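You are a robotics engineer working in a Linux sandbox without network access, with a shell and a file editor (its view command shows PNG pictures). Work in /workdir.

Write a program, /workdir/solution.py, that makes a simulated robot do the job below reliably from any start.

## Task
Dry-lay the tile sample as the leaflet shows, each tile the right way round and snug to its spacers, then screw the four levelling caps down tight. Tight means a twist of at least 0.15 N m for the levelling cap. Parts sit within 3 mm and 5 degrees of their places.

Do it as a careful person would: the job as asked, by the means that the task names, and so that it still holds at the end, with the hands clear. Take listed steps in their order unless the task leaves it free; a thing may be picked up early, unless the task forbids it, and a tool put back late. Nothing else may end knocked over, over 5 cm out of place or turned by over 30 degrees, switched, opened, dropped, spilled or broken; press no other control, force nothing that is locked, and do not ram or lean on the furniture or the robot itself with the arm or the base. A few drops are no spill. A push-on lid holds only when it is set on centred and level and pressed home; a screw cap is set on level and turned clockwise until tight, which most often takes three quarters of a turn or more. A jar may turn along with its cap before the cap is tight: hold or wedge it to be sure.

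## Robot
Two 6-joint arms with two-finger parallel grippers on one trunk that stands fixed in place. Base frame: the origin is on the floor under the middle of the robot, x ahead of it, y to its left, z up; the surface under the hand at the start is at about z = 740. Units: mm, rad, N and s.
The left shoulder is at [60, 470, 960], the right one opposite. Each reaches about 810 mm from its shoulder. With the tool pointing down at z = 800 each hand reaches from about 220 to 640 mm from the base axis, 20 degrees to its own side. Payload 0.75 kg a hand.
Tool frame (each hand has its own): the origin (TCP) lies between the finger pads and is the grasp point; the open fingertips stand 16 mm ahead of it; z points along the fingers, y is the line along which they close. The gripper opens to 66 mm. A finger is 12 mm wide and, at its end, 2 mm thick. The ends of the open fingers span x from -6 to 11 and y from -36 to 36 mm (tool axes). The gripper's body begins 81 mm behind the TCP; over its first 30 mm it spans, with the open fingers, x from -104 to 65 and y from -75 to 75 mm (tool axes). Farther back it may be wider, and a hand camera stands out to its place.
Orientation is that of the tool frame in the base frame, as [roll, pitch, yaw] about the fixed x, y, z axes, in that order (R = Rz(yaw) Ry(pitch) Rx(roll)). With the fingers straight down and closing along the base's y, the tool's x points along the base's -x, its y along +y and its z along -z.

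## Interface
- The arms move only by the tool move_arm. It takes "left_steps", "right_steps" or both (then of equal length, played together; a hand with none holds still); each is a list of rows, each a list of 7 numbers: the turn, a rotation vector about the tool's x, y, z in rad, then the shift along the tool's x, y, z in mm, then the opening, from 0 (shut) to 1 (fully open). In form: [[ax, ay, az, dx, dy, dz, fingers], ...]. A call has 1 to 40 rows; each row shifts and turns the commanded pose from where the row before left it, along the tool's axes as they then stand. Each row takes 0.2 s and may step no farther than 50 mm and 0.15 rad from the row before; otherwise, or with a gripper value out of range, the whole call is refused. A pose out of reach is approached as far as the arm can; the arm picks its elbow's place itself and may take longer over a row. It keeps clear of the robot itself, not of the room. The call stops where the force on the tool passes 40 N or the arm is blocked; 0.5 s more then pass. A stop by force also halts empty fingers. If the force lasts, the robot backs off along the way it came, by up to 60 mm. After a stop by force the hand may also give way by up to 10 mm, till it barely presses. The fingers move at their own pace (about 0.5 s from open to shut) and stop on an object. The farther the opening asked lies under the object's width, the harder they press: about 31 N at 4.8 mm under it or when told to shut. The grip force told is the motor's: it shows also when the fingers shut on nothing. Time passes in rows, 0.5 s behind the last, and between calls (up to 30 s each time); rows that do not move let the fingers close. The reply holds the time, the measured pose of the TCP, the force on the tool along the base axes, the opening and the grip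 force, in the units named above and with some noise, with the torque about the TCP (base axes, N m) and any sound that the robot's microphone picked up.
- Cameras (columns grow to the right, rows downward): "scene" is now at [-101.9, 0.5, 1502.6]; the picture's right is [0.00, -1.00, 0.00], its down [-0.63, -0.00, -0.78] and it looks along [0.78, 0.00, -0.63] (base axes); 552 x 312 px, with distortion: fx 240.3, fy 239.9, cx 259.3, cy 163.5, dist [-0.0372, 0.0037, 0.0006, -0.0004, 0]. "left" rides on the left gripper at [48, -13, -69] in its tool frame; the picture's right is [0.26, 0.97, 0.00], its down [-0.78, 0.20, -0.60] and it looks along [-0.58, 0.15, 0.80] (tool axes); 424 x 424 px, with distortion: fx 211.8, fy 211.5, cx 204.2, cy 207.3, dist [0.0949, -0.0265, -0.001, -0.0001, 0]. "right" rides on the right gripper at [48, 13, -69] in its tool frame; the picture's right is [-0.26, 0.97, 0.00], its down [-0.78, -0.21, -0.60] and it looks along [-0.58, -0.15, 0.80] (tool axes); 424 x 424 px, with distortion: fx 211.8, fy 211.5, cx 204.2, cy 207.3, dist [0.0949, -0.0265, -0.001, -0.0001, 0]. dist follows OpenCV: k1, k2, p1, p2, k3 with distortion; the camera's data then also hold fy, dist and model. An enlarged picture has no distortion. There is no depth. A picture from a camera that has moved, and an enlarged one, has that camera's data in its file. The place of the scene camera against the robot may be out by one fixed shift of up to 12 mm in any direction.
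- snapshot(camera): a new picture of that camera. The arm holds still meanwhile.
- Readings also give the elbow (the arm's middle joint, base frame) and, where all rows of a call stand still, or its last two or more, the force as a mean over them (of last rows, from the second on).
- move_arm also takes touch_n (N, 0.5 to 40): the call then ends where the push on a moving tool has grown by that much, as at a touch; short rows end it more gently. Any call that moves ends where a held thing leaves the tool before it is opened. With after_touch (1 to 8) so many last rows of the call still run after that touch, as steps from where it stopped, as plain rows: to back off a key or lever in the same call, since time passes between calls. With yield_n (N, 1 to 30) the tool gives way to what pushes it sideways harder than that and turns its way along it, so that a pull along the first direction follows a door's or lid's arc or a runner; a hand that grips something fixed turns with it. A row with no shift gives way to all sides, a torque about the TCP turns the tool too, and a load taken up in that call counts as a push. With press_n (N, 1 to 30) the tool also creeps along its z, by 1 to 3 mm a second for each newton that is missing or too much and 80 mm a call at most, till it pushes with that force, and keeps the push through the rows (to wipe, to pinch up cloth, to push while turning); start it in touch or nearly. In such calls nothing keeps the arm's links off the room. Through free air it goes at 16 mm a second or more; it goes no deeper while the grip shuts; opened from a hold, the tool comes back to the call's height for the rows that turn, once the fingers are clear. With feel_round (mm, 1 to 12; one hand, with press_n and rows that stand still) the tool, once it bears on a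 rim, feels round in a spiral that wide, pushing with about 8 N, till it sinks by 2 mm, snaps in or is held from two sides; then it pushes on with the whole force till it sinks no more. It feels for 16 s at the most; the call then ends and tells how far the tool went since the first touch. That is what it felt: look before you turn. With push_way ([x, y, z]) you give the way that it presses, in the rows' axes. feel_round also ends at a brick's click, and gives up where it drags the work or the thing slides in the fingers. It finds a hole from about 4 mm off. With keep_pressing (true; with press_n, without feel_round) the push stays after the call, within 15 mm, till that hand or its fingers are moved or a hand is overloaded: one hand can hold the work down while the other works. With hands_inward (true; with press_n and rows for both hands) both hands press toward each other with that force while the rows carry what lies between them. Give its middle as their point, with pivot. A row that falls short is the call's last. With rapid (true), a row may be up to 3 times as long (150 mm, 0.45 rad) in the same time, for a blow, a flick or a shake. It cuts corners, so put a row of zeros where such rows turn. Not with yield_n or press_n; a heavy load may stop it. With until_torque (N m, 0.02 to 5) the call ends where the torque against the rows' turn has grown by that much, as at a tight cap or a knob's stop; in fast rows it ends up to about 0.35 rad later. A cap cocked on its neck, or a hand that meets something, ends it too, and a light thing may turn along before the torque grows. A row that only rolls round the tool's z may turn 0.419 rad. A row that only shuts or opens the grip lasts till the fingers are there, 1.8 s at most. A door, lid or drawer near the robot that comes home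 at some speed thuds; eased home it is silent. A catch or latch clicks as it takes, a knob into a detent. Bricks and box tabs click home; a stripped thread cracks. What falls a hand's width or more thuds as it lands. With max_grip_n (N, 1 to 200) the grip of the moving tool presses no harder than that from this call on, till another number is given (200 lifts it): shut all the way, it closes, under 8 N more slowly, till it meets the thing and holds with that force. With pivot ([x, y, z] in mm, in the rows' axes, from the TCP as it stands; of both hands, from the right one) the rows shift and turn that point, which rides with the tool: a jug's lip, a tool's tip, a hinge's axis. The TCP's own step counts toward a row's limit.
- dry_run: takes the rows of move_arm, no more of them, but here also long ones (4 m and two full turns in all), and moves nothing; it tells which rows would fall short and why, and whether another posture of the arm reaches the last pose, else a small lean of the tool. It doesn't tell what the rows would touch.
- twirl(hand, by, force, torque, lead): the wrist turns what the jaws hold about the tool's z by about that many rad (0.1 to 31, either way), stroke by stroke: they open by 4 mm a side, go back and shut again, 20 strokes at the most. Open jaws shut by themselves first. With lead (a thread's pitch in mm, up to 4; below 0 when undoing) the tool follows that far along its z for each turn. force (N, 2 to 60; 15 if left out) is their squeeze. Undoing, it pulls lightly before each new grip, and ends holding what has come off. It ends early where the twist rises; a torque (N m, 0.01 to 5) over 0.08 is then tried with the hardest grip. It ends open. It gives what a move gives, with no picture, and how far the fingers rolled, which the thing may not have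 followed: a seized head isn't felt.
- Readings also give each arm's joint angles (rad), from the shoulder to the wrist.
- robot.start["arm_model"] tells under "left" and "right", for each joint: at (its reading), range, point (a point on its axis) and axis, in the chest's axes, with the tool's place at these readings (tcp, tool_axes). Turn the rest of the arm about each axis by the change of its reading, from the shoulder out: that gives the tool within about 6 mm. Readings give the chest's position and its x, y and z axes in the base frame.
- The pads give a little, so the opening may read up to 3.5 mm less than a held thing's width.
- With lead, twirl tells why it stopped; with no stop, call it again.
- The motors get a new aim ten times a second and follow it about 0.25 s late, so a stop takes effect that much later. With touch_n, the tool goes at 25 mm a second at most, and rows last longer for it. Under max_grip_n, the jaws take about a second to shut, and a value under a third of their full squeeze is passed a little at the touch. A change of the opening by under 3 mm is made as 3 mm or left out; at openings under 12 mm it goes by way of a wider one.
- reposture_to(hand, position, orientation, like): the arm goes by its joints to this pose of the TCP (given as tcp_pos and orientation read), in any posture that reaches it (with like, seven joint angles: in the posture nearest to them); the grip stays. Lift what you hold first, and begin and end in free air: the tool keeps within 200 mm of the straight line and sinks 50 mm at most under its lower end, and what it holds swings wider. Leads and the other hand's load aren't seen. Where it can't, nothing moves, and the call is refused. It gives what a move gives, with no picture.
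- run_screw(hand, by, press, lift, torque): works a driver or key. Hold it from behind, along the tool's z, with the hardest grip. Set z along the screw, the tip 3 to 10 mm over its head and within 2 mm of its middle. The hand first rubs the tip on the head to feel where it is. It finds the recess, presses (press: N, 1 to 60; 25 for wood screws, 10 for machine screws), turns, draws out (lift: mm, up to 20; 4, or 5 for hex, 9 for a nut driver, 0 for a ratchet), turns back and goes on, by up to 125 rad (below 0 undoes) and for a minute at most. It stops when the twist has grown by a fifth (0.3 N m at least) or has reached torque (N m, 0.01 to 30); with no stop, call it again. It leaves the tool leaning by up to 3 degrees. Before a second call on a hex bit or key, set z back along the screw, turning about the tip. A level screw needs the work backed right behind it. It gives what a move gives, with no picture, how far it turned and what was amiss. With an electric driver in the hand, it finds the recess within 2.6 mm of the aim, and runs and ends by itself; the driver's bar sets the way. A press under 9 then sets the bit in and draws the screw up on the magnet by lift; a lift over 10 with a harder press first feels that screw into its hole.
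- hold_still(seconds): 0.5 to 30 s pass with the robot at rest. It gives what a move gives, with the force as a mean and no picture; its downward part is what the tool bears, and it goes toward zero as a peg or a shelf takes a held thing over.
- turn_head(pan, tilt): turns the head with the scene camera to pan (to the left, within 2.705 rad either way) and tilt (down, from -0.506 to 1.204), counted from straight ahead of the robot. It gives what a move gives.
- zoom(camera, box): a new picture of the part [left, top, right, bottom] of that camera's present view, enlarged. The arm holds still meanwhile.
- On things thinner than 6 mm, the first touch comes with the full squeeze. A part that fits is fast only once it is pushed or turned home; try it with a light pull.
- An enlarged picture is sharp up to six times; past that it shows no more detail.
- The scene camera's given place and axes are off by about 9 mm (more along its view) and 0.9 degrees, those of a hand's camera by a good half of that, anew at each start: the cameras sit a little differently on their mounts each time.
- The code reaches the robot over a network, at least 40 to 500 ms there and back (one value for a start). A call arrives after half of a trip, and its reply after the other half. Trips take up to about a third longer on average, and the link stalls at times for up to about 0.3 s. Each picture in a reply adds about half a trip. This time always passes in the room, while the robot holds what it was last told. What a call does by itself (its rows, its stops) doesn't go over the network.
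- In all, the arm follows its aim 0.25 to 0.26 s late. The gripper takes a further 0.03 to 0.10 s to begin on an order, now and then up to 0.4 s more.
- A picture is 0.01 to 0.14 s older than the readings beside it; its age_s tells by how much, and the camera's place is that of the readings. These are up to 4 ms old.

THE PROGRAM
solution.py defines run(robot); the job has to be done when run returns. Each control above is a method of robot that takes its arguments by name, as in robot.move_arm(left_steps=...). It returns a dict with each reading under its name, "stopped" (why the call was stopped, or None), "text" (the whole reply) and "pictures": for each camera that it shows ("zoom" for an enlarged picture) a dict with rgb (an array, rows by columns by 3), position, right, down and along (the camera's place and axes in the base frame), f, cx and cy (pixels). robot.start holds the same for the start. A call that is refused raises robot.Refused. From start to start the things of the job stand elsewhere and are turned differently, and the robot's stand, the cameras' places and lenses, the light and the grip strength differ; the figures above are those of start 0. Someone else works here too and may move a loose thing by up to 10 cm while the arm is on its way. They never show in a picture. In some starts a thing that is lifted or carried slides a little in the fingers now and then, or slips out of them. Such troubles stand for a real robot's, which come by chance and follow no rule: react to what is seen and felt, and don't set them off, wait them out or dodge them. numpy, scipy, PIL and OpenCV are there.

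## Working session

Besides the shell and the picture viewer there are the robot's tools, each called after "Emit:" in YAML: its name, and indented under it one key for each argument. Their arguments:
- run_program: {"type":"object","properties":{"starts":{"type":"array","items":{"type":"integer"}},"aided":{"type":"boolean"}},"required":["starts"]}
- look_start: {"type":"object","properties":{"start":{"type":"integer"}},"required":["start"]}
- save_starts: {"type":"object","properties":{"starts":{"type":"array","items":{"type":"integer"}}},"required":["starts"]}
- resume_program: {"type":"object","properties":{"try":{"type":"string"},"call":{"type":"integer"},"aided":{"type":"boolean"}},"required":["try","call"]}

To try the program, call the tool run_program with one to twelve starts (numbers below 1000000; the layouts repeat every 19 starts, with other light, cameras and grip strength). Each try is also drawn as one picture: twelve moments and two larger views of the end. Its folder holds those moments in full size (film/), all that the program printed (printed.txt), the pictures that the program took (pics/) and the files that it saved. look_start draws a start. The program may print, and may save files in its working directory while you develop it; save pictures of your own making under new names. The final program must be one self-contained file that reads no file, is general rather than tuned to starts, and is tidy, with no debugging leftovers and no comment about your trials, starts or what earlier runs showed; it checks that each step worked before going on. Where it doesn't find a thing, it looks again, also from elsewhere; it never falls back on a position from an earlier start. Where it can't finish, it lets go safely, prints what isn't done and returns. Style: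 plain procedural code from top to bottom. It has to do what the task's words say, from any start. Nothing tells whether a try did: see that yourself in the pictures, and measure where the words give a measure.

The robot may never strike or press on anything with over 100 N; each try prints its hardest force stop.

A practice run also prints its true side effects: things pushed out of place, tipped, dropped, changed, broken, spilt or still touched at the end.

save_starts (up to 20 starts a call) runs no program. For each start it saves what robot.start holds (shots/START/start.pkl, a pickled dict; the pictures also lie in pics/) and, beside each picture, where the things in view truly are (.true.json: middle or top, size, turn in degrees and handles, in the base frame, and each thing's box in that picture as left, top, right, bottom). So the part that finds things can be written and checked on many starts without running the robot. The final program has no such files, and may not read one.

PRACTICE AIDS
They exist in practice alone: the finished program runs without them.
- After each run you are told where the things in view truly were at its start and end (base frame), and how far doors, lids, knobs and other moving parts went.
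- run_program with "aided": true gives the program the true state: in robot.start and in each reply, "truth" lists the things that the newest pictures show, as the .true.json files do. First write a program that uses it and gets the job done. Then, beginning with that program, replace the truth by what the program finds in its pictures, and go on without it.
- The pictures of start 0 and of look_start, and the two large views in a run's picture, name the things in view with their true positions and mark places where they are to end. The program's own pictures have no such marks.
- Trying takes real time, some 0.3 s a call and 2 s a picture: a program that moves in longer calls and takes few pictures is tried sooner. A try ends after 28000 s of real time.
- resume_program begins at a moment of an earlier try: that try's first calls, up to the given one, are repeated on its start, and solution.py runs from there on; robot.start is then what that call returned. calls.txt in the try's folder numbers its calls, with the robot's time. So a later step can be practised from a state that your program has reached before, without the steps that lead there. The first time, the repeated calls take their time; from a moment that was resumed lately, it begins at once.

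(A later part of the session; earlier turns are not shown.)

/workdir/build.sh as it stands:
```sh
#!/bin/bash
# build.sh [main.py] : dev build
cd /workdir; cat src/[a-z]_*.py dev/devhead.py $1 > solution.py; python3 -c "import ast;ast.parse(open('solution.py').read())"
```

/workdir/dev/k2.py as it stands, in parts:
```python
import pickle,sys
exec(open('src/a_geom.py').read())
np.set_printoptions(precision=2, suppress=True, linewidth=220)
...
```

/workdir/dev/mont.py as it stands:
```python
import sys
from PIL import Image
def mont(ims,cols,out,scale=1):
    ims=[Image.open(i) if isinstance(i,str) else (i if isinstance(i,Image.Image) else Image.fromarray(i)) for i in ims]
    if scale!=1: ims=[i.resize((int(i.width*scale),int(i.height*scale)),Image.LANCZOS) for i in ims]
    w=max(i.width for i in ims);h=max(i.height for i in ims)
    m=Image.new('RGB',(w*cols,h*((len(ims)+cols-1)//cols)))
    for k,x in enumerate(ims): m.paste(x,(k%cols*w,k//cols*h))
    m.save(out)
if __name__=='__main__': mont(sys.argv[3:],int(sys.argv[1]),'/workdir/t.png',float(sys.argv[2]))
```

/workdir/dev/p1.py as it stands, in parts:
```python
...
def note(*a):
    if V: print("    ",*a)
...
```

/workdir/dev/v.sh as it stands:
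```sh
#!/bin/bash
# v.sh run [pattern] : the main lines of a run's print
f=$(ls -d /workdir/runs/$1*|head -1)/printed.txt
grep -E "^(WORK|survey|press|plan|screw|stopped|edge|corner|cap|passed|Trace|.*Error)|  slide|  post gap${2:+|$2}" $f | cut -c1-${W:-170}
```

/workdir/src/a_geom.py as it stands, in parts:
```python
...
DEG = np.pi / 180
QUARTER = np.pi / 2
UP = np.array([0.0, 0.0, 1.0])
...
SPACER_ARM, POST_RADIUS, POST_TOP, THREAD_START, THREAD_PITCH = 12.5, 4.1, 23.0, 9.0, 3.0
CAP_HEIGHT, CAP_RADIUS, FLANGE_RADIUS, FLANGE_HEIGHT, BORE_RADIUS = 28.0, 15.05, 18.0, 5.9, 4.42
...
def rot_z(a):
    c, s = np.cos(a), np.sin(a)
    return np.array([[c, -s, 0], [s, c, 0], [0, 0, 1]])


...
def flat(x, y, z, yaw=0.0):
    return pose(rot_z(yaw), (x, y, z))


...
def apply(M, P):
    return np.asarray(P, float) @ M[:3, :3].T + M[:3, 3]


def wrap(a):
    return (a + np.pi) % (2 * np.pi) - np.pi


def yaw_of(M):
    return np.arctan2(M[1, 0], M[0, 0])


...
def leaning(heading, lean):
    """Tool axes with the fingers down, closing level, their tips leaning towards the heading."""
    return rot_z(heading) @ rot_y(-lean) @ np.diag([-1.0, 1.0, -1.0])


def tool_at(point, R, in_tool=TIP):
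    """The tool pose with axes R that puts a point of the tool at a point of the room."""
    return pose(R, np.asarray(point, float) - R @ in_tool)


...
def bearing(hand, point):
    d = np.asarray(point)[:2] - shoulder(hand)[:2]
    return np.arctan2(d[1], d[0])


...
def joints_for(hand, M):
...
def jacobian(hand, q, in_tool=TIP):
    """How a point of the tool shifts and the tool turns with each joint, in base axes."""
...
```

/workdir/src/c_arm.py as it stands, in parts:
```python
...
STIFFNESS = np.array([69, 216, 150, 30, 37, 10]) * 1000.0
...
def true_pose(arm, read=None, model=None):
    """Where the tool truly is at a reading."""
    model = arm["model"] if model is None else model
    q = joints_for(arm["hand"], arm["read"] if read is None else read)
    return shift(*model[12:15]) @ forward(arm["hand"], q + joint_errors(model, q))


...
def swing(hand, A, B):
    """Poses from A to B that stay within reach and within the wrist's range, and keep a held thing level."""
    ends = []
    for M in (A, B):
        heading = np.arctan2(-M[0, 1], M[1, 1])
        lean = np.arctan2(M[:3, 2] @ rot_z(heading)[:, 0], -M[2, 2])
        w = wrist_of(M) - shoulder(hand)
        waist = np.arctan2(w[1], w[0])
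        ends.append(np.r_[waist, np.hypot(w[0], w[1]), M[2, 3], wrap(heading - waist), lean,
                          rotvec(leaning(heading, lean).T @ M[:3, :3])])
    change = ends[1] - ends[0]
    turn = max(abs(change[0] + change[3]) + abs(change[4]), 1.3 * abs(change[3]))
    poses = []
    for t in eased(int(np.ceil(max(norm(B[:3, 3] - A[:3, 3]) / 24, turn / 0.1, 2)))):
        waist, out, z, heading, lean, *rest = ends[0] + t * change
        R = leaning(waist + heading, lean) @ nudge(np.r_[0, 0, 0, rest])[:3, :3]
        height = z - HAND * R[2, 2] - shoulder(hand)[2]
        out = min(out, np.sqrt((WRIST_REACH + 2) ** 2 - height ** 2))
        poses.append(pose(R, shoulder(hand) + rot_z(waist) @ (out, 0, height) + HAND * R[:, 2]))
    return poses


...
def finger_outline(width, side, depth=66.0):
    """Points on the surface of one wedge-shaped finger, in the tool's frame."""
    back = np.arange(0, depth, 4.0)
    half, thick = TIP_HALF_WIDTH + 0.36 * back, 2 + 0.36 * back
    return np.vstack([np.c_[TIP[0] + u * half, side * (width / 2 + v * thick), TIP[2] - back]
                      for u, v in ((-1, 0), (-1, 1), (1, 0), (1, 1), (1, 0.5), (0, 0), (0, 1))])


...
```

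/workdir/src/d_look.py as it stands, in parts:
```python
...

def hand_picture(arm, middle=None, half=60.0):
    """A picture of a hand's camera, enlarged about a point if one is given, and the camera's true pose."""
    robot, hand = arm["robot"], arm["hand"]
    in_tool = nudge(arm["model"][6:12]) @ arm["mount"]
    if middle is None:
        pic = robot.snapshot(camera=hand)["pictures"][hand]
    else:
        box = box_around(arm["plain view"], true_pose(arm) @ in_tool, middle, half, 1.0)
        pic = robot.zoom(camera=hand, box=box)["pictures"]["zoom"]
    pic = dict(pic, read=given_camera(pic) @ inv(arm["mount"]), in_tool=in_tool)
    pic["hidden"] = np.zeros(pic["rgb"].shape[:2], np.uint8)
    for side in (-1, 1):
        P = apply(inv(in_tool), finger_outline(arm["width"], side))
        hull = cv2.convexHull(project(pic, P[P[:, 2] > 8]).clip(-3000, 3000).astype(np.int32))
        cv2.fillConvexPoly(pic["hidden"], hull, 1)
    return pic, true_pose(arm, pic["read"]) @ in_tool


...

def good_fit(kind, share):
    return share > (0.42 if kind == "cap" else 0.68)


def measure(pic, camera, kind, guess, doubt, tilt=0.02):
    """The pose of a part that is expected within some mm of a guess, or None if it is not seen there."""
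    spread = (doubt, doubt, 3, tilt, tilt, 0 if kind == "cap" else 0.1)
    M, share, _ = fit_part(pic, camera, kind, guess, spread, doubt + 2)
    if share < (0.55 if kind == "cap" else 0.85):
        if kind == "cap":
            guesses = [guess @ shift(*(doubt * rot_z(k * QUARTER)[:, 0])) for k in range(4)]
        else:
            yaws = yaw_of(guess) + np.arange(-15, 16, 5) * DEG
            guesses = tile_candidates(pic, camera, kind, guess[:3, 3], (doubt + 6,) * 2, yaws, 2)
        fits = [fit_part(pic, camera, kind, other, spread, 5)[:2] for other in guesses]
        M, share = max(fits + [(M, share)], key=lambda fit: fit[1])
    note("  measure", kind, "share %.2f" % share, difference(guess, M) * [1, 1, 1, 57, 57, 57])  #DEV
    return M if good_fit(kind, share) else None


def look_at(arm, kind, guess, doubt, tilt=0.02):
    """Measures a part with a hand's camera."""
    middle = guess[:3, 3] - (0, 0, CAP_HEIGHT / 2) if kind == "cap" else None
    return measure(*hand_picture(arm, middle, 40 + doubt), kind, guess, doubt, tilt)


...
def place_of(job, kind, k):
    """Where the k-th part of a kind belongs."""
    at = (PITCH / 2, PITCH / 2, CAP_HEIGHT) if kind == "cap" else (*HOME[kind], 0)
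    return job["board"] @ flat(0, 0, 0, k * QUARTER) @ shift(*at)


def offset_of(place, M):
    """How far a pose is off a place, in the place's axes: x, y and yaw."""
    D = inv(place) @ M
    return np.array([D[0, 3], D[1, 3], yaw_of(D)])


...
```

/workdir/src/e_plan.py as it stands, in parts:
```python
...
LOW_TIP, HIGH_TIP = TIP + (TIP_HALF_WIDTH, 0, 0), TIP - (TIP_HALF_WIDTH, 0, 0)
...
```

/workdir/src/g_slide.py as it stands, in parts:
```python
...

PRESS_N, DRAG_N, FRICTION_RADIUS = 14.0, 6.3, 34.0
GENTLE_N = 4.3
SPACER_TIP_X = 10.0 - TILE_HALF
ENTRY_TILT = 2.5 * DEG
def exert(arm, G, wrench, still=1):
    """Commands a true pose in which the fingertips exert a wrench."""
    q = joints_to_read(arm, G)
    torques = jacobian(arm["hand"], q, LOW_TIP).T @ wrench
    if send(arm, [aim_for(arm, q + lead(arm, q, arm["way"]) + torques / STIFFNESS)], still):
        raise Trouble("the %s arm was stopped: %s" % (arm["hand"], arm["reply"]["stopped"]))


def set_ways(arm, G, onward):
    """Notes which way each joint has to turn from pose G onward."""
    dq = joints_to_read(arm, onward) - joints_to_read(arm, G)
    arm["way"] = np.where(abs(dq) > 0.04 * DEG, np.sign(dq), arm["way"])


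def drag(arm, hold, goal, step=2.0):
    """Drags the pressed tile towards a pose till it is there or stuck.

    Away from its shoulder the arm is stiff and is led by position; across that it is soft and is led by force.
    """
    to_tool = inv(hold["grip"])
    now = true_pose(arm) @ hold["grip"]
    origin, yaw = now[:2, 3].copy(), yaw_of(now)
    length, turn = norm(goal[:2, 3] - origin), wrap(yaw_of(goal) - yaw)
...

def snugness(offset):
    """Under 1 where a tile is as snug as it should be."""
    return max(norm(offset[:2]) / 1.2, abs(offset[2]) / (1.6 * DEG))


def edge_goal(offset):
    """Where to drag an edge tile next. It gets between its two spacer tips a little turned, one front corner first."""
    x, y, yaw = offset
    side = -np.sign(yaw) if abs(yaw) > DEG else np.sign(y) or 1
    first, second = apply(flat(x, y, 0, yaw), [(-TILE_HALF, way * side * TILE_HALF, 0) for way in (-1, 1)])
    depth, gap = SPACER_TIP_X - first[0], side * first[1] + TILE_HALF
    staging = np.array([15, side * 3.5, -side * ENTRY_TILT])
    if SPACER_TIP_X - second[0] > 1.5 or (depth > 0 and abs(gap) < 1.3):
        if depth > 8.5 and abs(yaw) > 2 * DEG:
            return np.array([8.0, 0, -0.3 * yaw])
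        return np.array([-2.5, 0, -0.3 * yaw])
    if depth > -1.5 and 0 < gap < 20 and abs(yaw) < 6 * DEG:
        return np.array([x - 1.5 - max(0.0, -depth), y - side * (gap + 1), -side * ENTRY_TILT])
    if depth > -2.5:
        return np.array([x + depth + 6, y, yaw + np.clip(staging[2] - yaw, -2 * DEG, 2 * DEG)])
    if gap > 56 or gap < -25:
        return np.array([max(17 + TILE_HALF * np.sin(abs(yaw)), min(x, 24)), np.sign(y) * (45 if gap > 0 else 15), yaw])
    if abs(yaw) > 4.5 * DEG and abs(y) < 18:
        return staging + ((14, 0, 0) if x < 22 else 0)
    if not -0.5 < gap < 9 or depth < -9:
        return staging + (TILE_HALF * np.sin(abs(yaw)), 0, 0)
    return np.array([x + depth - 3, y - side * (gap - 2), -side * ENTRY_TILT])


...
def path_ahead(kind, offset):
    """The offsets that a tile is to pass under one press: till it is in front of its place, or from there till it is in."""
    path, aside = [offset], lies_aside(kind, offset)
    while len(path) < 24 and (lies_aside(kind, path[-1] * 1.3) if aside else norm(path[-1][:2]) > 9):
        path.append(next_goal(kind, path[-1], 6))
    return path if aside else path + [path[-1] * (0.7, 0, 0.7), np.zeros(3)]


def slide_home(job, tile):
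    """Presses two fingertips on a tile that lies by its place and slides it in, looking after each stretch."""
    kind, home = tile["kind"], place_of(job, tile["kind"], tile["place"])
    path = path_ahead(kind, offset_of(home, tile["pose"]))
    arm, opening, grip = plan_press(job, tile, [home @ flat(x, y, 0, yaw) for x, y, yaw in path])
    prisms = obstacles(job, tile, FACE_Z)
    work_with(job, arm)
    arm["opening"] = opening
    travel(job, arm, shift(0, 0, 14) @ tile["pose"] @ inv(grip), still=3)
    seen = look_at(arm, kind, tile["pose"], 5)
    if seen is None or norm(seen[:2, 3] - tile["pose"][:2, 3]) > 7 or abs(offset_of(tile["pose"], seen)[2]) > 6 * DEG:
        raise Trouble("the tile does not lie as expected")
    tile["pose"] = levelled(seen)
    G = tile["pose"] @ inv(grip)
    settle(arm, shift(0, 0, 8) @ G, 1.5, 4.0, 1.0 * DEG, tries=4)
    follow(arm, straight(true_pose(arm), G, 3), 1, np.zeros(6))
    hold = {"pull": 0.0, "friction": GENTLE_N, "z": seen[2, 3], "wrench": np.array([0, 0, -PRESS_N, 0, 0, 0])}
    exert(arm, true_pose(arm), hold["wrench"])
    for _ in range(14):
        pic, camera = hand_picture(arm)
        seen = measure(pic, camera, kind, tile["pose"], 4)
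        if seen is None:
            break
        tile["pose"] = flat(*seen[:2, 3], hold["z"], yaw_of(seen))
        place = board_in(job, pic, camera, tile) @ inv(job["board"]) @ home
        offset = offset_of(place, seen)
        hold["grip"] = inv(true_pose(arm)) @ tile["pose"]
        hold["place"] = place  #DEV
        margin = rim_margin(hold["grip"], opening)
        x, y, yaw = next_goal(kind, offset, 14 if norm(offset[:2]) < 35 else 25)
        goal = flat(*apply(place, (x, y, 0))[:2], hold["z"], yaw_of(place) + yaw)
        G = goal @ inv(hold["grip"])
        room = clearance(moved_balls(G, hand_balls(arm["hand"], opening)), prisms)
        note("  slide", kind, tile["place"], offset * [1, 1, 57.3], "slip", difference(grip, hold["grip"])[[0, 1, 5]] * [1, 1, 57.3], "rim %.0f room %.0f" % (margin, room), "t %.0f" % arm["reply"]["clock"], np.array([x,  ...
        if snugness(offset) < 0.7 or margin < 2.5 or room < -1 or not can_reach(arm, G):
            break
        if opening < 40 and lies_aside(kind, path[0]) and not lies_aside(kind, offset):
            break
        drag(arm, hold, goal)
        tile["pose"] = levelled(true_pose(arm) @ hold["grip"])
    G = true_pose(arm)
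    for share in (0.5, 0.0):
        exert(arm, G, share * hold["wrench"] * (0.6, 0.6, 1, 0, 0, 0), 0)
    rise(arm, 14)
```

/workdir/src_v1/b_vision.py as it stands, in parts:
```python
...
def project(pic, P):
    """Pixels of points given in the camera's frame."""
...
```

```bash
cd /workdir && python3 - <<'E'
p='src/a_geom.py'; s=open(p).read()
s=s.replace('''def tool_at(point''','''def heading_of(M):
    return np.arctan2(-M[0, 1], M[1, 1])


def tool_at(point''')
open(p,'w').write(s)
p='src/c_arm.py'; s=open(p).read()
s=s.replace("heading = np.arctan2(-M[0, 1], M[1, 1])","heading = heading_of(M)")
open(p,'w').write(s)

p='src/g_slide.py'; s=open(p).read()
a=s.index("PRESS_N, DRAG_N"); b=s.index("SPACER_TIP_X =")
s=s[:a]+"PRESS_N, DRAG_N, FRICTION_RADIUS = 15.5, 6.3, 34.0\nGENTLE_N, HARDEST_N = 4.3, 9.5\n"+s[b:]
a=s.index("def drag("); b=s.index("def snugness")
s=s[:a]+'''def rocking_torque(arm):
    """The torque about the heading by which the tile pushes harder on one fingertip than on the other, in N mm."""
    M, force, torque = true_pose(arm), arm["reply"][arm["hand"] + "_force"], arm["reply"][arm["hand"] + "_ft_torque"]
    return (1000 * np.array(torque) - np.cross(M[:3, :3] @ LOW_TIP, force)) @ rot_z(heading_of(M))[:, 0]


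def drag(arm, hold, goal, homing, step=2.0):
    """Drags the pressed tile towards a pose till it is there or stuck.

    Away from its shoulder the arm is stiff and is led by position; across that it is soft and is led by force.
    The stiff way may not run ahead of the soft one, and both fingertips are kept equally loaded.
    """
    M = true_pose(arm)
    now = M @ hold["grip"]
    to_tool = inv(now) @ tool_at(apply(M, LOW_TIP), leaning(heading_of(M), hold["lean"]), LOW_TIP)
    origin, yaw = now[:2, 3].copy(), yaw_of(now)
    length, turn = norm(goal[:2, 3] - origin), wrap(yaw_of(goal) - yaw)
    along = (goal[:2, 3] - origin) / length
    across = np.array([-along[1], along[0]])
    stiff, soft = rot_z(bearing(arm["hand"], origin))[:2, :2].T
    J = jacobian(arm["hand"], joints_for(arm["hand"], arm["read"]), LOW_TIP)[:3]
    spring = stiff @ inv(J / STIFFNESS @ J.T)[:2, :2] @ stiff
    friction, ahead, stuck = DRAG_N if homing else GENTLE_N, 0, 0
    for _ in range(int(2 * length / step) + 20):
        moved = now[:2, 3] - origin
        done = moved @ along
        if done > length - 0.8 or stuck > (6 if homing else 14):
            break
        ahead = min(max(ahead, done) + step, done + 4, length)
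        xy = origin + along * ahead
        if abs(along @ soft) > 0.25:
            xy += stiff * (along @ stiff) * min(0, moved @ soft / (along @ soft) + 1 / abs(along @ soft) - ahead)
        turn_due = np.clip(wrap(yaw + turn * min(1, 1.4 * ahead / length) - yaw_of(now)), -2.5 * DEG, 2.5 * DEG)
        way = np.r_[along - across * np.clip(moved @ across / 6, -0.6, 0.6), FRICTION_RADIUS * turn_due / 2.5]
        way /= norm(way)
        target = flat(*xy, hold["z"], yaw_of(now) + 0.5 * turn_due)
        set_ways(arm, target @ to_tool, flat(*(xy + 2 * along), hold["z"], yaw_of(now) + turn_due) @ to_tool)
        outward = arm["way"][1]
        force = stiff * (DRAG_N * (way[:2] @ stiff) + hold["pull"] - 2 * outward) + soft * friction * (way[:2] @ soft)
        torque = hold["rock"] * rot_z(heading_of(M))[:, 0] + UP * DRAG_N * FRICTION_RADIUS * way[2]
        hold["wrench"] = np.r_[force, 1.5 * outward - PRESS_N, torque]
        exert(arm, target @ to_tool, hold["wrench"])
        before, now = now, true_pose(arm) @ hold["grip"]
        miss = xy - now[:2, 3]
        hold["pull"] = np.clip(hold["pull"] + np.clip(0.6 * spring * (miss @ stiff), -3, 3), -10, 16)
        hold["rock"] = np.clip(hold["rock"] + 0.3 * rocking_torque(arm), -500, 500)
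        friction += (0.14 if homing else 0.08) * np.clip(miss @ soft, -6, 4) * np.clip(2 * along @ soft, -1, 1)
        friction = np.clip(friction, DRAG_N if homing else 2.5, HARDEST_N)
        stuck = stuck + 1 if norm(now[:2, 3] - before[:2, 3]) < 0.3 else 0
        if TRACE: B = rot_z(bearing(arm["hand"], now[:3, 3])).T; note("     at", offset_of(hold["place"], now) * [1, 1, 57.3], "pull %.1f fr %.1f" % (hold["pull"], friction), "F", B @ arm["reply"][arm["hand"] + "_force"], "M %.0f" % hold["wrench"][5], "rock %.0f %.0f roll %.2f" % (hold["rock"], rocking_torque(arm), true_pose(arm)[2, 1] / DEG))  #DEV
    if stuck or homing:
        hold["pull"] = (hold["pull"] + PULL_N) / 2


'''+s[b:]
s=s.replace("GENTLE_N, HARDEST_N = 4.3, 9.5","GENTLE_N, HARDEST_N, PULL_N = 4.3, 9.5, 4.0")
s=s.replace('''    hold = {"pull": 0.0, "friction": GENTLE_N, "z": seen[2, 3], "wrench": np.array([0, 0, -PRESS_N, 0, 0, 0])}''',
'''    hold = {"pull": PULL_N, "rock": 0.0, "z": seen[2, 3], "lean": np.arccos(-G[2, 2]), "wrench": np.array([0, 0, -PRESS_N, 0, 0, 0])}''')
s=s.replace("drag(arm, hold, goal)\n","drag(arm, hold, goal, homing=min(x, y if kind == \"corner\" else x) < 0)\n")
s=s.replace("or room < -1 or","or room < 0.5 or")
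s=s.replace('''    return path if aside else path + [path[-1] * (0.7, 0, 0.7), np.zeros(3)]''','''    return path if aside else path + [path[-1] * (0.7, 0, 0.7), np.array([-2.0, -2.0 * (kind == "corner"), 0])]''')
s=s.replace('''        if depth > 8.5 and abs(yaw) > 2 * DEG:
''','''        if abs(yaw) > 4.5 * DEG:
            return np.array([x + 11, 0.3 * y, 0.3 * yaw])
        if depth > 8.5 and abs(yaw) > 2 * DEG:
''')
open(p,'w').write(s)
E
cat > dev/r2.py <<'E'
TRACE = True
ATTEMPTS = 5
_run = run
def run(robot):
    try:
        _run(robot)
    finally:
        print("\n" * 3000)
E
./build.sh dev/r2.py
```

```text
(no output)
```

Emit:
run_program:
  starts: [0]
  aided: true

```text
start 0: the program ran to its end; ended at 429 s after 234 calls; force stops 0; side effects: none; picture: runs/027_start0/film.png
truly, at the start (base frame, mm): edge tile middle [435.0, 218.0, 748.0], turned 168.0 degrees; corner tile middle [401.0, 310.0, 748.0], turned 108.0 degrees; edge tile middle [408.0, -304.0, 748.0], turned 94.0 degrees; corner tile middle [421.0, -198.0, 748.0], turned 124.0 degrees; edge tile middle [672.0, 394.0, 748.0], turned -53.0 degrees; corner tile middle [533.0, 260.0, 748.0], turned -163.0 degrees; edge tile middle [546.0, -146.0, 748.0], turned 166.0 degrees; corner tile middle [488.0, -306.0, 748.0], turned 93.0 degrees; levelling cap middle [700.0, 286.0, 754.0], turned -130.0 degrees; levelling cap middle [625.0, 209.0, 754.0], turned 114.0 degrees; levelling cap middle [558.0, -285.0, 754.0], turned 114.0 degrees; levelling cap middle [657.0, -233.0, 754.0], turned -34.0 degrees
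truly, at the end (base frame, mm): edge tile middle [612.0, 28.0, 760.0], turned -94.0 degrees; corner tile middle [401.0, 310.0, 748.0], turned 108.0 degrees; edge tile middle [408.0, -304.0, 748.0], turned 94.0 degrees; corner tile middle [421.0, -198.0, 748.0], turned 124.0 degrees; edge tile middle [672.0, 394.0, 748.0], turned -53.0 degrees; corner tile middle [533.0, 260.0, 748.0], turned -163.0 degrees; edge tile middle [546.0, -146.0, 748.0], turned 166.0 degrees; corner tile middle [488.0, -306.0, 748.0], turned 93.0 degrees; levelling cap middle [700.0, 286.0, 754.0], turned -130.0 degrees; levelling cap middle [625.0, 209.0, 754.0], turned 114.0 degrees; levelling cap middle [558.0, -285.0, 754.0], turned 114.0 degrees; levelling cap middle [657.0, -233.0, 754.0], turned -34.0 degrees
```

```bash
cd /workdir && dev/v.sh 027; grep -E "  slide|     at|measure" runs/027_start0/printed.txt | tail -42 | cut -c1-130
```

```text
survey EEEEKKKKCCCC min share 1.00
survey EEEEKKKKCCCC min share 1.00
WORK ('edge', 0) 1
plan edge 0 cost 45.5 of 43.2 left arrives [422.97 209.33]
press plan left ([(42, -20, 20, -8, 12)], 0) cost 47.3
  slide edge 0 [11.2  92.05 -3.84] slip [ 0.19 -0.66  0.21] rim 8 room 71 t 187 [17.88 92.05 -2.5 ]
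  slide edge 0 [15.94 92.92 -2.97] slip [-0.78 -0.57 -1.03] rim 8 room 51 t 200 [17.28 67.96 -2.97]
  slide edge 0 [17.08 63.54 -3.11] slip [-1.03 -0.03 -1.33] rim 8 room 35 t 226 [18.57 45.   -3.11]
  slide edge 0 [18.15 46.31 -3.92] slip [-1.43  0.8  -2.08] rim 9 room 16 t 248 [17.47 21.31 -3.09]
  slide edge 0 [15.55 23.11 -3.71] slip [-1.32  1.22 -2.88] rim 9 room 4 t 270 [16.49  9.14 -2.85]
  slide edge 0 [14.21  6.64 -3.98] slip [-1.96  1.53 -4.2 ] rim 9 room 2 t 292 [17.94  6.64 -2.5 ]
survey EEEEKKKKCCCC min share 1.00 e0(14.3 6.4 -4.0)
WORK ('edge', 0) 2
press plan left ([(42, 0, 43, -8, 0)], 0) cost 24.0
survey EEEEKKKKCCCC min share 1.00 e0(13.6 6.9 -3.8)
WORK ('edge', 0) 3
press plan left ([(42, 0, 43, -8, 0)], 0) cost 23.3
survey EEEEKKKKCCCC min share 1.00 e0(12.9 7.4 -3.6)
WORK ('edge', 0) 4
press plan left ([(42, 0, 43, -8, 0)], 0) cost 22.7
survey EEEEKKKKCCCC min share 1.00 e0(12.6 7.6 -3.5)
WORK ('edge', 0) 5
press plan left ([(42, 0, 43, -8, 0)], 0) cost 22.5
survey EEEEKKKKCCCC min share 1.00 e0(11.9 8.3 -3.6)
passed [] {('edge', 0): 5}
     at [18.48 44.67 -3.31] pull 8.7 fr 5.4 F [-6.79  5.65 17.3 ] M -14 rock -25 -77 roll 0.05
     at [18.59 43.84 -3.28] pull 8.3 fr 5.6 F [ 0.91  8.23 16.7 ] M -18 rock -38 -45 roll -0.14
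     at [18.67 43.6  -3.  ] pull 8.2 fr 5.9 F [ 2.46  7.51 16.4 ] M -17 rock -64 -86 roll 0.01
     at [18.69 43.15 -2.83] pull 7.8 fr 6.1 F [-8.37  5.07 17.2 ] M -31 rock -23 135 roll -0.14
     at [18.48 43.01 -2.91] pull 7.9 fr 6.4 F [-8.86  5.7  16.4 ] M -38 rock 10 112 roll 0.01
     at [18.41 41.61 -2.92] pull 7.2 fr 6.6 F [ 0.09  8.12 18.3 ] M -34 rock -43 -177 roll 0.12
     at [18.4  41.19 -2.54] pull 7.2 fr 6.9 F [-5.5   6.87 16.5 ] M -30 rock -17 86 roll -0.26
     at [18.11 40.51 -2.7 ] pull 7.2 fr 7.1 F [ 0.82  8.31 16.  ] M -47 rock -14 12 roll -0.25
     at [18.13 40.1  -2.94] pull 7.6 fr 7.3 F [-11.47   6.58  17.8 ] M -38 rock 26 131 roll -0.24
     at [17.83 40.14 -2.92] pull 8.5 fr 7.6 F [-12.85   6.9   18.7 ] M -26 rock 74 159 roll -0.33
     at [12.36 30.4  -3.63] pull 7.8 fr 7.3 F [-8.68  4.99 16.2 ] M -27 rock 78 14 roll -0.22
     at [15.55 23.38 -3.57] pull 6.4 fr 6.9 F [-13.63   1.51  17.6 ] M 23 rock 69 -29 roll 0.34
     at [16.52 21.52 -3.21] pull 7.3 fr 6.9 F [-16.44   3.86  19.2 ] M 23 rock 79 34 roll -0.05
  measure edge share 1.01 [ 0.1   0.42 -0.09 -0.13  0.03 -0.8 ]
  slide edge 0 [15.55 23.11 -3.71] slip [-1.32  1.22 -2.88] rim 9 room 4 t 270 [16.49  9.14 -2.85]
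     at [16.05 22.39 -3.56] pull 7.4 fr 4.4 F [-8.66  4.08 19.3 ] M 9 rock 38 -136 roll 0.28
     at [16.1  22.16 -3.54] pull 7.6 fr 4.6 F [-7.77  5.05 17.8 ] M 10 rock 22 -54 roll 0.33
     at [16.21 21.9  -3.26] pull 7.6 fr 4.9 F [-5.27  5.13 17.2 ] M 13 rock -23 -150 roll 0.17
     at [16.18 21.3  -3.04] pull 7.3 fr 5.1 F [-13.08   3.98  18.  ] M 0 rock 11 114 roll -0.11
     at [16.14 21.18 -2.78] pull 7.5 fr 5.3 F [-12.12   5.01  17.1 ] M -8 rock 22 36 roll -0.08
     at [16.21 20.98 -2.89] pull 7.7 fr 5.6 F [-8.9   4.52 17.8 ] M -21 rock 14 -27 roll -0.08
     at [16.52 20.85 -2.71] pull 7.5 fr 5.9 F [-9.39  5.93 18.2 ] M -14 rock -5 -63 roll -0.14
     at [16.58 20.49 -2.55] pull 7.0 fr 6.1 F [-3.16  6.96 17.2 ] M -23 rock 7 39 roll -0.07
     at [16.1  20.08 -2.51] pull 6.9 fr 6.4 F [ 4.14  8.09 17.3 ] M -29 rock -14 -70 roll -0.16
     at [16.03 19.78 -2.47] pull 7.2 fr 6.6 F [-6.18  6.7  18.1 ] M -30 rock 1 50 roll -0.12
     at [16.4  19.44 -2.37] pull 7.3 fr 6.8 F [-11.93   6.18  17.7 ] M -31 rock 26 81 roll -0.13
     at [16.26 19.31 -2.33] pull 7.5 fr 7.1 F [-8.39  6.72 17.3 ] M -34 rock 4 -72 roll -0.14
     at [16.34 18.98 -2.29] pull 7.5 fr 7.3 F [-14.7    6.25  18.9 ] M -35 rock 15 37 roll -0.23
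     at [15.95 18.53 -2.53] pull 7.8 fr 7.5 F [-4.    7.96 18.  ] M -35 rock -21 -119 roll -0.04
     at [16.05 18.   -2.28] pull 8.2 fr 7.8 F [-15.     6.76  18.1 ] M -22 rock 9 98 roll -0.32
     at [12.26 10.53 -2.56] pull 7.1 fr 7.4 F [-0.66  7.38 16.7 ] M -32 rock -18 -88 roll -0.19
     at [14.82  6.33 -2.64] pull 6.6 fr 7.2 F [-17.03   0.91  18.9 ] M -12 rock -14 11 roll 0.05
  measure edge share 1.00 [-0.65  0.29 -0.44 -0.17  0.02 -1.31]
  slide edge 0 [14.21  6.64 -3.98] slip [-1.96  1.53 -4.2 ] rim 9 room 2 t 292 [17.94  6.64 -2.5 ]
  measure edge share 0.73 [ 0.79 -0.13 -0.34 -0.11 -0.15 -0.14]
  measure edge share 0.66 [ 0.06  0.74  0.32 -0.21 -0.2   0.27]
  measure edge share 0.81 [-0.04  0.4   0.12 -0.11 -0.01 -0.34]
  measure edge share 0.63 [ 0.07  0.92 -0.17 -0.01 -0.27  0.46]
  measure edge share 0.81 [ 0.3   0.21 -0.21 -0.07 -0.13  0.04]
  measure edge share 0.61 [ 0.68  0.48  0.3  -0.1  -0.2  -0.03]
  measure edge share 0.77 [ 0.17  0.17 -0.09 -0.13 -0.   -0.4 ]
  measure edge share 0.62 [ 0.9   0.59 -0.23 -0.18 -0.23  0.16]
```

```bash
cd /workdir && ls runs/027_start0/pics | grep left.png | tail -3; python3 dev/mont.py 2 1.5 $(ls runs/027_start0/pics/*left.png | tail -2)
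```

```text
246_left.png
258_left.png
262_left.png
```

View /workdir/t.png

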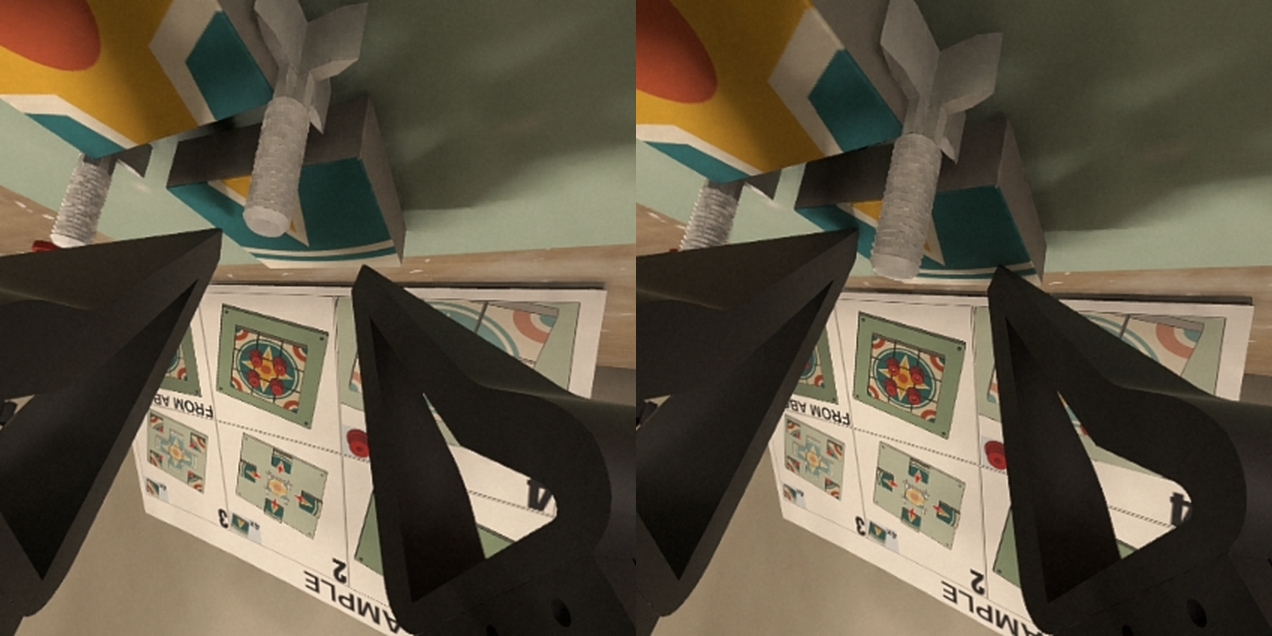

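```bash
cd /workdir && python3 - <<'E'
p='src/d_look.py'; s=open(p).read()
s=s.replace('''def hand_picture(arm, middle=None, half=60.0):''','''def hide(pic, P):
    """Marks what lies behind some points, given in the camera's frame, as hidden."""
    P = P[P[:, 2] > 8]
    if len(P):
        cv2.fillConvexPoly(pic["hidden"], cv2.convexHull(project(pic, P).clip(-3000, 3000).astype(np.int32)), 1)


def hand_picture(arm, middle=None, half=60.0):''')
s=s.replace('''        P = apply(inv(in_tool), finger_outline(arm["width"], side))
        hull = cv2.convexHull(project(pic, P[P[:, 2] > 8]).clip(-3000, 3000).astype(np.int32))
        cv2.fillConvexPoly(pic["hidden"], hull, 1)
    return pic, true_pose(arm, pic["read"]) @ in_tool
''','''        hide(pic, apply(inv(in_tool), finger_outline(arm["width"], side)))
    return pic, true_pose(arm, pic["read"]) @ in_tool


def tile_picture(job, arm):
    """A plain picture of a hand's camera in which the posts count as hiding what is behind them."""
    pic, camera = hand_picture(arm)
    post = [(*rot_z(a)[:2, 0] * POST_RADIUS, z - CAP_HEIGHT) for a in np.arange(8) * QUARTER / 2 for z in (0, POST_TOP)]
    for k in range(4):
        hide(pic, apply(inv(camera) @ place_of(job, "cap", k), post))
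    return pic, camera
''')
s=s.replace('''def good_fit(kind, share):
    return share > (0.42 if kind == "cap" else 0.68)
''','''def good_fit(kind, share, expected=False):
    return share > (0.42 if kind == "cap" else 0.58 if expected else 0.68)
''')
s=s.replace("return M if good_fit(kind, share) else None","return M if good_fit(kind, share, expected=True) else None")
s=s.replace('''def look_at(arm, kind, guess, doubt, tilt=0.02):
    """Measures a part with a hand's camera."""
    middle = guess[:3, 3] - (0, 0, CAP_HEIGHT / 2) if kind == "cap" else None
    return measure(*hand_picture(arm, middle, 40 + doubt), kind, guess, doubt, tilt)
''','''def look_at(job, arm, kind, guess, doubt, tilt=0.02):
    """Measures a part with a hand's camera."""
    view = hand_picture(arm, apply(guess, (0, 0, -CAP_HEIGHT / 2)), 40 + doubt) if kind == "cap" else tile_picture(job, arm)
    return measure(*view, kind, guess, doubt, tilt)
''')
open(p,'w').write(s)
for p in ('src/f_carry.py','src/g_slide.py','src/h_cap.py'):
    s=open(p).read(); s=s.replace("look_at(arm,","look_at(job, arm,"); open(p,'w').write(s)
p='src/g_slide.py'; s=open(p).read()
s=s.replace("pic, camera = hand_picture(arm)","pic, camera = tile_picture(job, arm)")
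s=s.replace("if abs(along @ soft) > 0.25:","if homing and abs(along @ soft) > 0.25:")
s=s.replace("friction += (0.14 if homing else 0.08) *","friction += (0.08 if abs(along @ soft) > 0.93 and not homing else 0.15) *")
s=s.replace("DRAG_N if homing else GENTLE_N, 0, 0","DRAG_N if homing else GENTLE_N, 0, 0").replace("GENTLE_N, HARDEST_N, PULL_N = 4.3,","GENTLE_N, HARDEST_N, PULL_N = 4.8,")
s=s.replace("The stiff way may not run ahead of the soft one, and both fingertips are kept equally loaded.","Against the spacers (homing) the stiff way may not run ahead. Both fingertips are kept equally loaded.")
open(p,'w').write(s)
E
./build.sh dev/r2.py
```

```text
(no output)
```

Emit:
run_program:
  starts: [0]
  aided: true

```text
start 0: the program ran to its end; ended at 379 s after 194 calls; force stops 0; side effects: none; picture: runs/028_start0/film.png
truly, at the start (base frame, mm): edge tile middle [435.0, 218.0, 748.0], turned 168.0 degrees; corner tile middle [401.0, 310.0, 748.0], turned 108.0 degrees; edge tile middle [408.0, -304.0, 748.0], turned 94.0 degrees; corner tile middle [421.0, -198.0, 748.0], turned 124.0 degrees; edge tile middle [672.0, 394.0, 748.0], turned -53.0 degrees; corner tile middle [533.0, 260.0, 748.0], turned -163.0 degrees; edge tile middle [546.0, -146.0, 748.0], turned 166.0 degrees; corner tile middle [488.0, -306.0, 748.0], turned 93.0 degrees; levelling cap middle [700.0, 286.0, 754.0], turned -130.0 degrees; levelling cap middle [625.0, 209.0, 754.0], turned 114.0 degrees; levelling cap middle [558.0, -285.0, 754.0], turned 114.0 degrees; levelling cap middle [657.0, -233.0, 754.0], turned -34.0 degrees
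truly, at the end (base frame, mm): edge tile middle [616.0, -31.0, 760.0], turned -94.0 degrees; corner tile middle [401.0, 310.0, 748.0], turned 108.0 degrees; edge tile middle [408.0, -304.0, 748.0], turned 94.0 degrees; corner tile middle [421.0, -198.0, 748.0], turned 124.0 degrees; edge tile middle [672.0, 394.0, 748.0], turned -53.0 degrees; corner tile middle [533.0, 260.0, 748.0], turned -163.0 degrees; edge tile middle [546.0, -146.0, 748.0], turned 166.0 degrees; corner tile middle [488.0, -306.0, 748.0], turned 93.0 degrees; levelling cap middle [700.0, 286.0, 754.0], turned -130.0 degrees; levelling cap middle [625.0, 209.0, 754.0], turned 114.0 degrees; levelling cap middle [558.0, -285.0, 754.0], turned 114.0 degrees; levelling cap middle [657.0, -233.0, 754.0], turned -34.0 degrees
```

```bash
cd /workdir && dev/v.sh 028; grep -E "  slide|     at|measure|stopped|  go |settled" runs/028_start0/printed.txt | tail -62 | cut -c1-130
```

```text
survey EEEEKKKKCCCC min share 1.00
survey EEEEKKKKCCCC min share 1.00
WORK ('edge', 0) 1
plan edge 0 cost 45.5 of 43.1 left arrives [422.97 209.33]
press plan left ([(39, 0, 20, 0, 12)], 0) cost 49.3
  slide edge 0 [12.33 92.62 -3.42] slip [1.03 0.51 0.19] rim 10 room 64 t 190 [17.68 92.62 -2.5 ]
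  slide edge 0 [17.72 92.65 -2.85] slip [0.72 0.46 0.12] rim 10 room 41 t 195 [18.1  67.65 -2.85]
  slide edge 0 [16.29 67.   -3.76] slip [ 0.46  1.3  -1.22] rim 10 room 21 t 209 [18.9  45.   -3.76]
  slide edge 0 [19.06 46.65 -4.3 ] slip [ 0.    1.66 -2.59] rim 11 room 3 t 223 [17.97 21.68 -3.26]
  slide edge 0 [15.33 19.98 -4.95] slip [-0.41  2.59 -5.26] rim 11 room 7 t 238 [17.16  6.1  -2.89]
survey EEEEKKKKCCCC min share 0.95 e0(14.9 19.6 -4.9)
WORK ('edge', 0) 2
press plan left ([(42, 0, 50, -8, -6)], 0) cost 18.8
edge 0: the tile does not lie as expected
survey EEEEKKKKCCCC min share 0.99 e0(13.0 -49.1 -4.4)
WORK ('edge', 0) 3
press plan right ([(42, 0, 28, -8, -6)], 4) cost 76.0
  slide edge 0 [ 11.92 -49.92  -4.32] slip [-0.11  1.4   0.55] rim 7 room 21 t 292 [ 18.1  -49.92  -2.5 ]
  slide edge 0 [ 17.28 -48.82  -4.25] slip [-0.29  1.38 -0.4 ] rim 7 room -0 t 300 [ 18.66 -23.86  -4.25]
survey EEEEKKKKCCCC min share 1.00 e0(17.5 -49.7 -3.7)
WORK ('edge', 0) 4
press plan right ([(42, 10, 43, -8, -6)], 4) cost 73.7
  slide edge 0 [ 17.5  -49.73  -3.96] slip [-0.01  0.33 -0.09] rim 5 room -0 t 330 [ 18.58 -24.76  -3.96]
survey EEEEKKKKCCCC min share 1.00 e0(17.6 -50.1 -4.2)
WORK ('edge', 0) 5
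press plan right ([(42, 10, 43, -8, -6)], 4) cost 73.4
  slide edge 0 [ 15.57 -51.51  -3.72] slip [ 1.97 -0.16 -0.1 ] rim 6 room 0 t 362 [ 17.83 -26.61  -3.72]
survey EEEEKKKKCCCC min share 1.00 e0(15.4 -51.4 -3.7)
passed [] {('edge', 0): 5}
     at [18.18 79.1  -2.33] pull 5.8 fr 5.2 F [-13.34   5.71  18.5 ] M -22 rock -54 -35 roll -0.48
     at [18.75 76.78 -2.11] pull 5.5 fr 5.3 F [-13.53   5.92  17.1 ] M -26 rock -55 -4 roll -0.48
     at [19.14 75.2  -1.96] pull 5.1 fr 5.6 F [-12.3   6.4  17.8] M -37 rock -58 -10 roll -0.51
     at [19.33 74.02 -1.98] pull 5.0 fr 5.9 F [-12.     6.11  18.1 ] M -44 rock -28 101 roll -0.73
     at [16.18 67.28 -2.34] pull 5.0 fr 5.4 F [-2.37  7.41 16.8 ] M -42 rock -27 3 roll -0.76
  measure edge share 1.00 [-0.26  0.84  0.13 -0.02  0.01 -1.33]
  slide edge 0 [16.29 67.   -3.76] slip [ 0.46  1.3  -1.22] rim 10 room 21 t 209 [18.9  45.   -3.76]
     at [16.83 65.61 -3.11] pull 5.1 fr 4.9 F [-14.28   4.26  18.8 ] M 0 rock -20 23 roll -0.65
     at [17.11 64.58 -3.13] pull 5.8 fr 5.1 F [-14.12   5.72  17.8 ] M -33 rock -42 -73 roll -0.66
     at [17.64 61.24 -3.34] pull 5.4 fr 5.2 F [-11.72   5.08  16.3 ] M -32 rock -43 -4 roll -0.54
     at [18.31 60.48 -3.18] pull 5.3 fr 5.5 F [-12.59   5.07  18.1 ] M -21 rock -47 -12 roll -0.47
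     at [18.49 59.08 -2.89] pull 5.7 fr 5.8 F [-11.16   6.47  18.3 ] M -29 rock -67 -67 roll -0.46
     at [17.84 54.17 -3.03] pull 5.0 fr 5.7 F [-14.2    6.42  18.8 ] M -43 rock -84 -59 roll -0.49
     at [17.94 51.12 -3.27] pull 4.4 fr 5.6 F [-13.08   5.34  17.6 ] M -37 rock -69 51 roll -0.54
     at [18.29 48.71 -3.14] pull 4.2 fr 5.5 F [-12.14   5.53  17.9 ] M -25 rock -71 -5 roll -0.66
     at [18.74 47.77 -3.1 ] pull 4.8 fr 5.6 F [-14.3   5.4  18.6] M -31 rock -76 -16 roll -0.66
     at [19.3  46.17 -2.85] pull 5.2 fr 5.8 F [-14.23   5.94  18.1 ] M -33 rock -74 5 roll -0.69
     at [19.35 45.83 -2.69] pull 5.4 fr 5.9 F [-13.09   6.92  17.1 ] M -45 rock -78 -15 roll -0.61
  measure edge share 1.00 [-0.46  0.35 -0.11  0.06  0.03 -1.37]
  slide edge 0 [19.06 46.65 -4.3 ] slip [ 0.    1.66 -2.59] rim 11 room 3 t 223 [17.97 21.68 -3.26]
     at [19.21 43.78 -3.74] pull 4.5 fr 4.7 F [-9.83  5.35 16.1 ] M 6 rock -58 66 roll -0.89
     at [19.35 43.37 -3.23] pull 5.2 fr 5.0 F [-8.39  4.94 18.2 ] M -14 rock -62 -11 roll -0.51
     at [19.36 39.78 -3.26] pull 4.6 fr 5.0 F [-12.56   6.38  17.9 ] M -34 rock -83 -70 roll -0.53
     at [19.4  39.56 -2.82] pull 5.1 fr 5.3 F [-9.92  6.39 16.9 ] M -26 rock -95 -42 roll -0.79
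     at [19.7  38.26 -2.58] pull 5.8 fr 5.7 F [-7.99  6.47 17.5 ] M -42 rock -93 8 roll -0.81
     at [18.23 32.56 -2.74] pull 4.9 fr 5.4 F [-7.79  7.88 16.5 ] M -49 rock -98 -16 roll -0.80
     at [18.13 28.73 -2.56] pull 3.8 fr 5.2 F [-13.93   5.58  18.6 ] M -31 rock -113 -53 roll -0.75
     at [18.61 27.92 -2.28] pull 4.3 fr 5.4 F [-15.89   5.31  18.8 ] M -35 rock -88 85 roll -0.84
     at [18.91 26.26 -2.12] pull 4.6 fr 5.6 F [-10.45   6.78  17.6 ] M -48 rock -96 -27 roll -0.78
     at [19.1  25.82 -1.96] pull 5.7 fr 6.1 F [-14.5    7.53  19.  ] M -56 rock -114 -60 roll -0.79
     at [16.19 19.23 -2.31] pull 5.5 fr 5.6 F [-8.12  7.2  17.  ] M -62 rock -100 47 roll -0.92
  measure edge share 0.97 [-0.45  0.92 -0.35 -0.05 -0.04 -2.66]
  slide edge 0 [15.33 19.98 -4.95] slip [-0.41  2.59 -5.26] rim 11 room 7 t 238 [17.16  6.1  -2.89]
  go left [614.65  35.57 785.78] miss [ 0.85  0.83 -1.88]
  measure edge share 0.00 [ 0.  0.  0. -0. -0.  0.]
  go left [596.54  26.52 817.86] miss [0.08 0.26 0.65]
  measure edge share 1.00 [-1.67 -0.44  0.65 -0.01  0.06 -0.06]
  settled 1 [-0.5   0.73  2.57] [-0.18 -0.03  0.06]
  measure edge share 1.00 [-0.59 -0.81  0.26  0.01  0.13 -0.05]
  slide edge 0 [ 11.92 -49.92  -4.32] slip [-0.11  1.4   0.55] rim 7 room 21 t 292 [ 18.1  -49.92  -2.5 ]
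     at [ 11.8  -49.92  -3.9 ] pull 6.3 fr 5.0 F [-6.37  4.68 21.4 ] M 41 rock 62 207 roll 0.05
     at [ 12.75 -49.75  -3.16] pull 9.3 fr 5.3 F [-15.76   4.6   24.2 ] M 58 rock 117 182 roll 0.12
     at [ 15.61 -48.79  -3.12] pull 9.5 fr 5.5 F [-18.03   5.1   21.5 ] M 33 rock 171 179 roll -0.01
     at [ 16.8  -48.34  -3.05] pull 9.5 fr 5.9 F [-17.05   5.2   23.  ] M 31 rock 208 124 roll 0.06
     at [ 17.14 -48.33  -3.06] pull 9.2 fr 6.1 F [-17.15   6.68  21.9 ] M 27 rock 240 106 roll 0.18
     at [ 17.64 -48.52  -3.1 ] pull 8.5 fr 6.3 F [-10.04   4.87  20.8 ] M 27 rock 285 153 roll 0.26
  measure edge share 1.00 [-0.18 -0.01  0.11  0.02  0.18 -0.94]
  slide edge 0 [ 17.28 -48.82  -4.25] slip [-0.29  1.38 -0.4 ] rim 7 room -0 t 300 [ 18.66 -23.86  -4.25]
  go right [607.16 -47.7  785.31] miss [ 5.41  5.62 13.82]
  settled 1 [-0.59  1.92 -0.25] [-0.13  0.25  0.18]
  measure edge share 1.00 [-1.11 -0.54  0.61  0.01  0.27  0.  ]
  settled 1 [ 0.44 -0.72  1.96] [ 0.34 -0.29 -0.11]
  measure edge share 1.00 [-0.31  0.18  0.31  0.11  0.26 -0.24]
  slide edge 0 [ 17.5  -49.73  -3.96] slip [-0.01  0.33 -0.09] rim 5 room -0 t 330 [ 18.58 -24.76  -3.96]
  go right [606.96 -48.07 785.15] miss [3.15 4.1  9.97]
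  settled 1 [0.81 2.58 1.37] [-0.2  -0.26  0.28]
  measure edge share 0.99 [-1.52 -0.48  0.27  0.05  0.25  0.17]
  settled 1 [-0.46 -0.8  -0.37] [ 0.02 -0.18 -0.15]
  measure edge share 1.00 [-1.59 -1.29  0.13  0.14  0.17  0.28]
  slide edge 0 [ 15.57 -51.51  -3.72] slip [ 1.97 -0.16 -0.1 ] rim 6 room 0 t 362 [ 17.83 -26.61  -3.72]
  go right [603.64 -48.68 785.37] miss [1.84 1.14 4.66]
  settled 1 [0.39 1.25 0.53] [ 0.25 -0.08  0.24]
```

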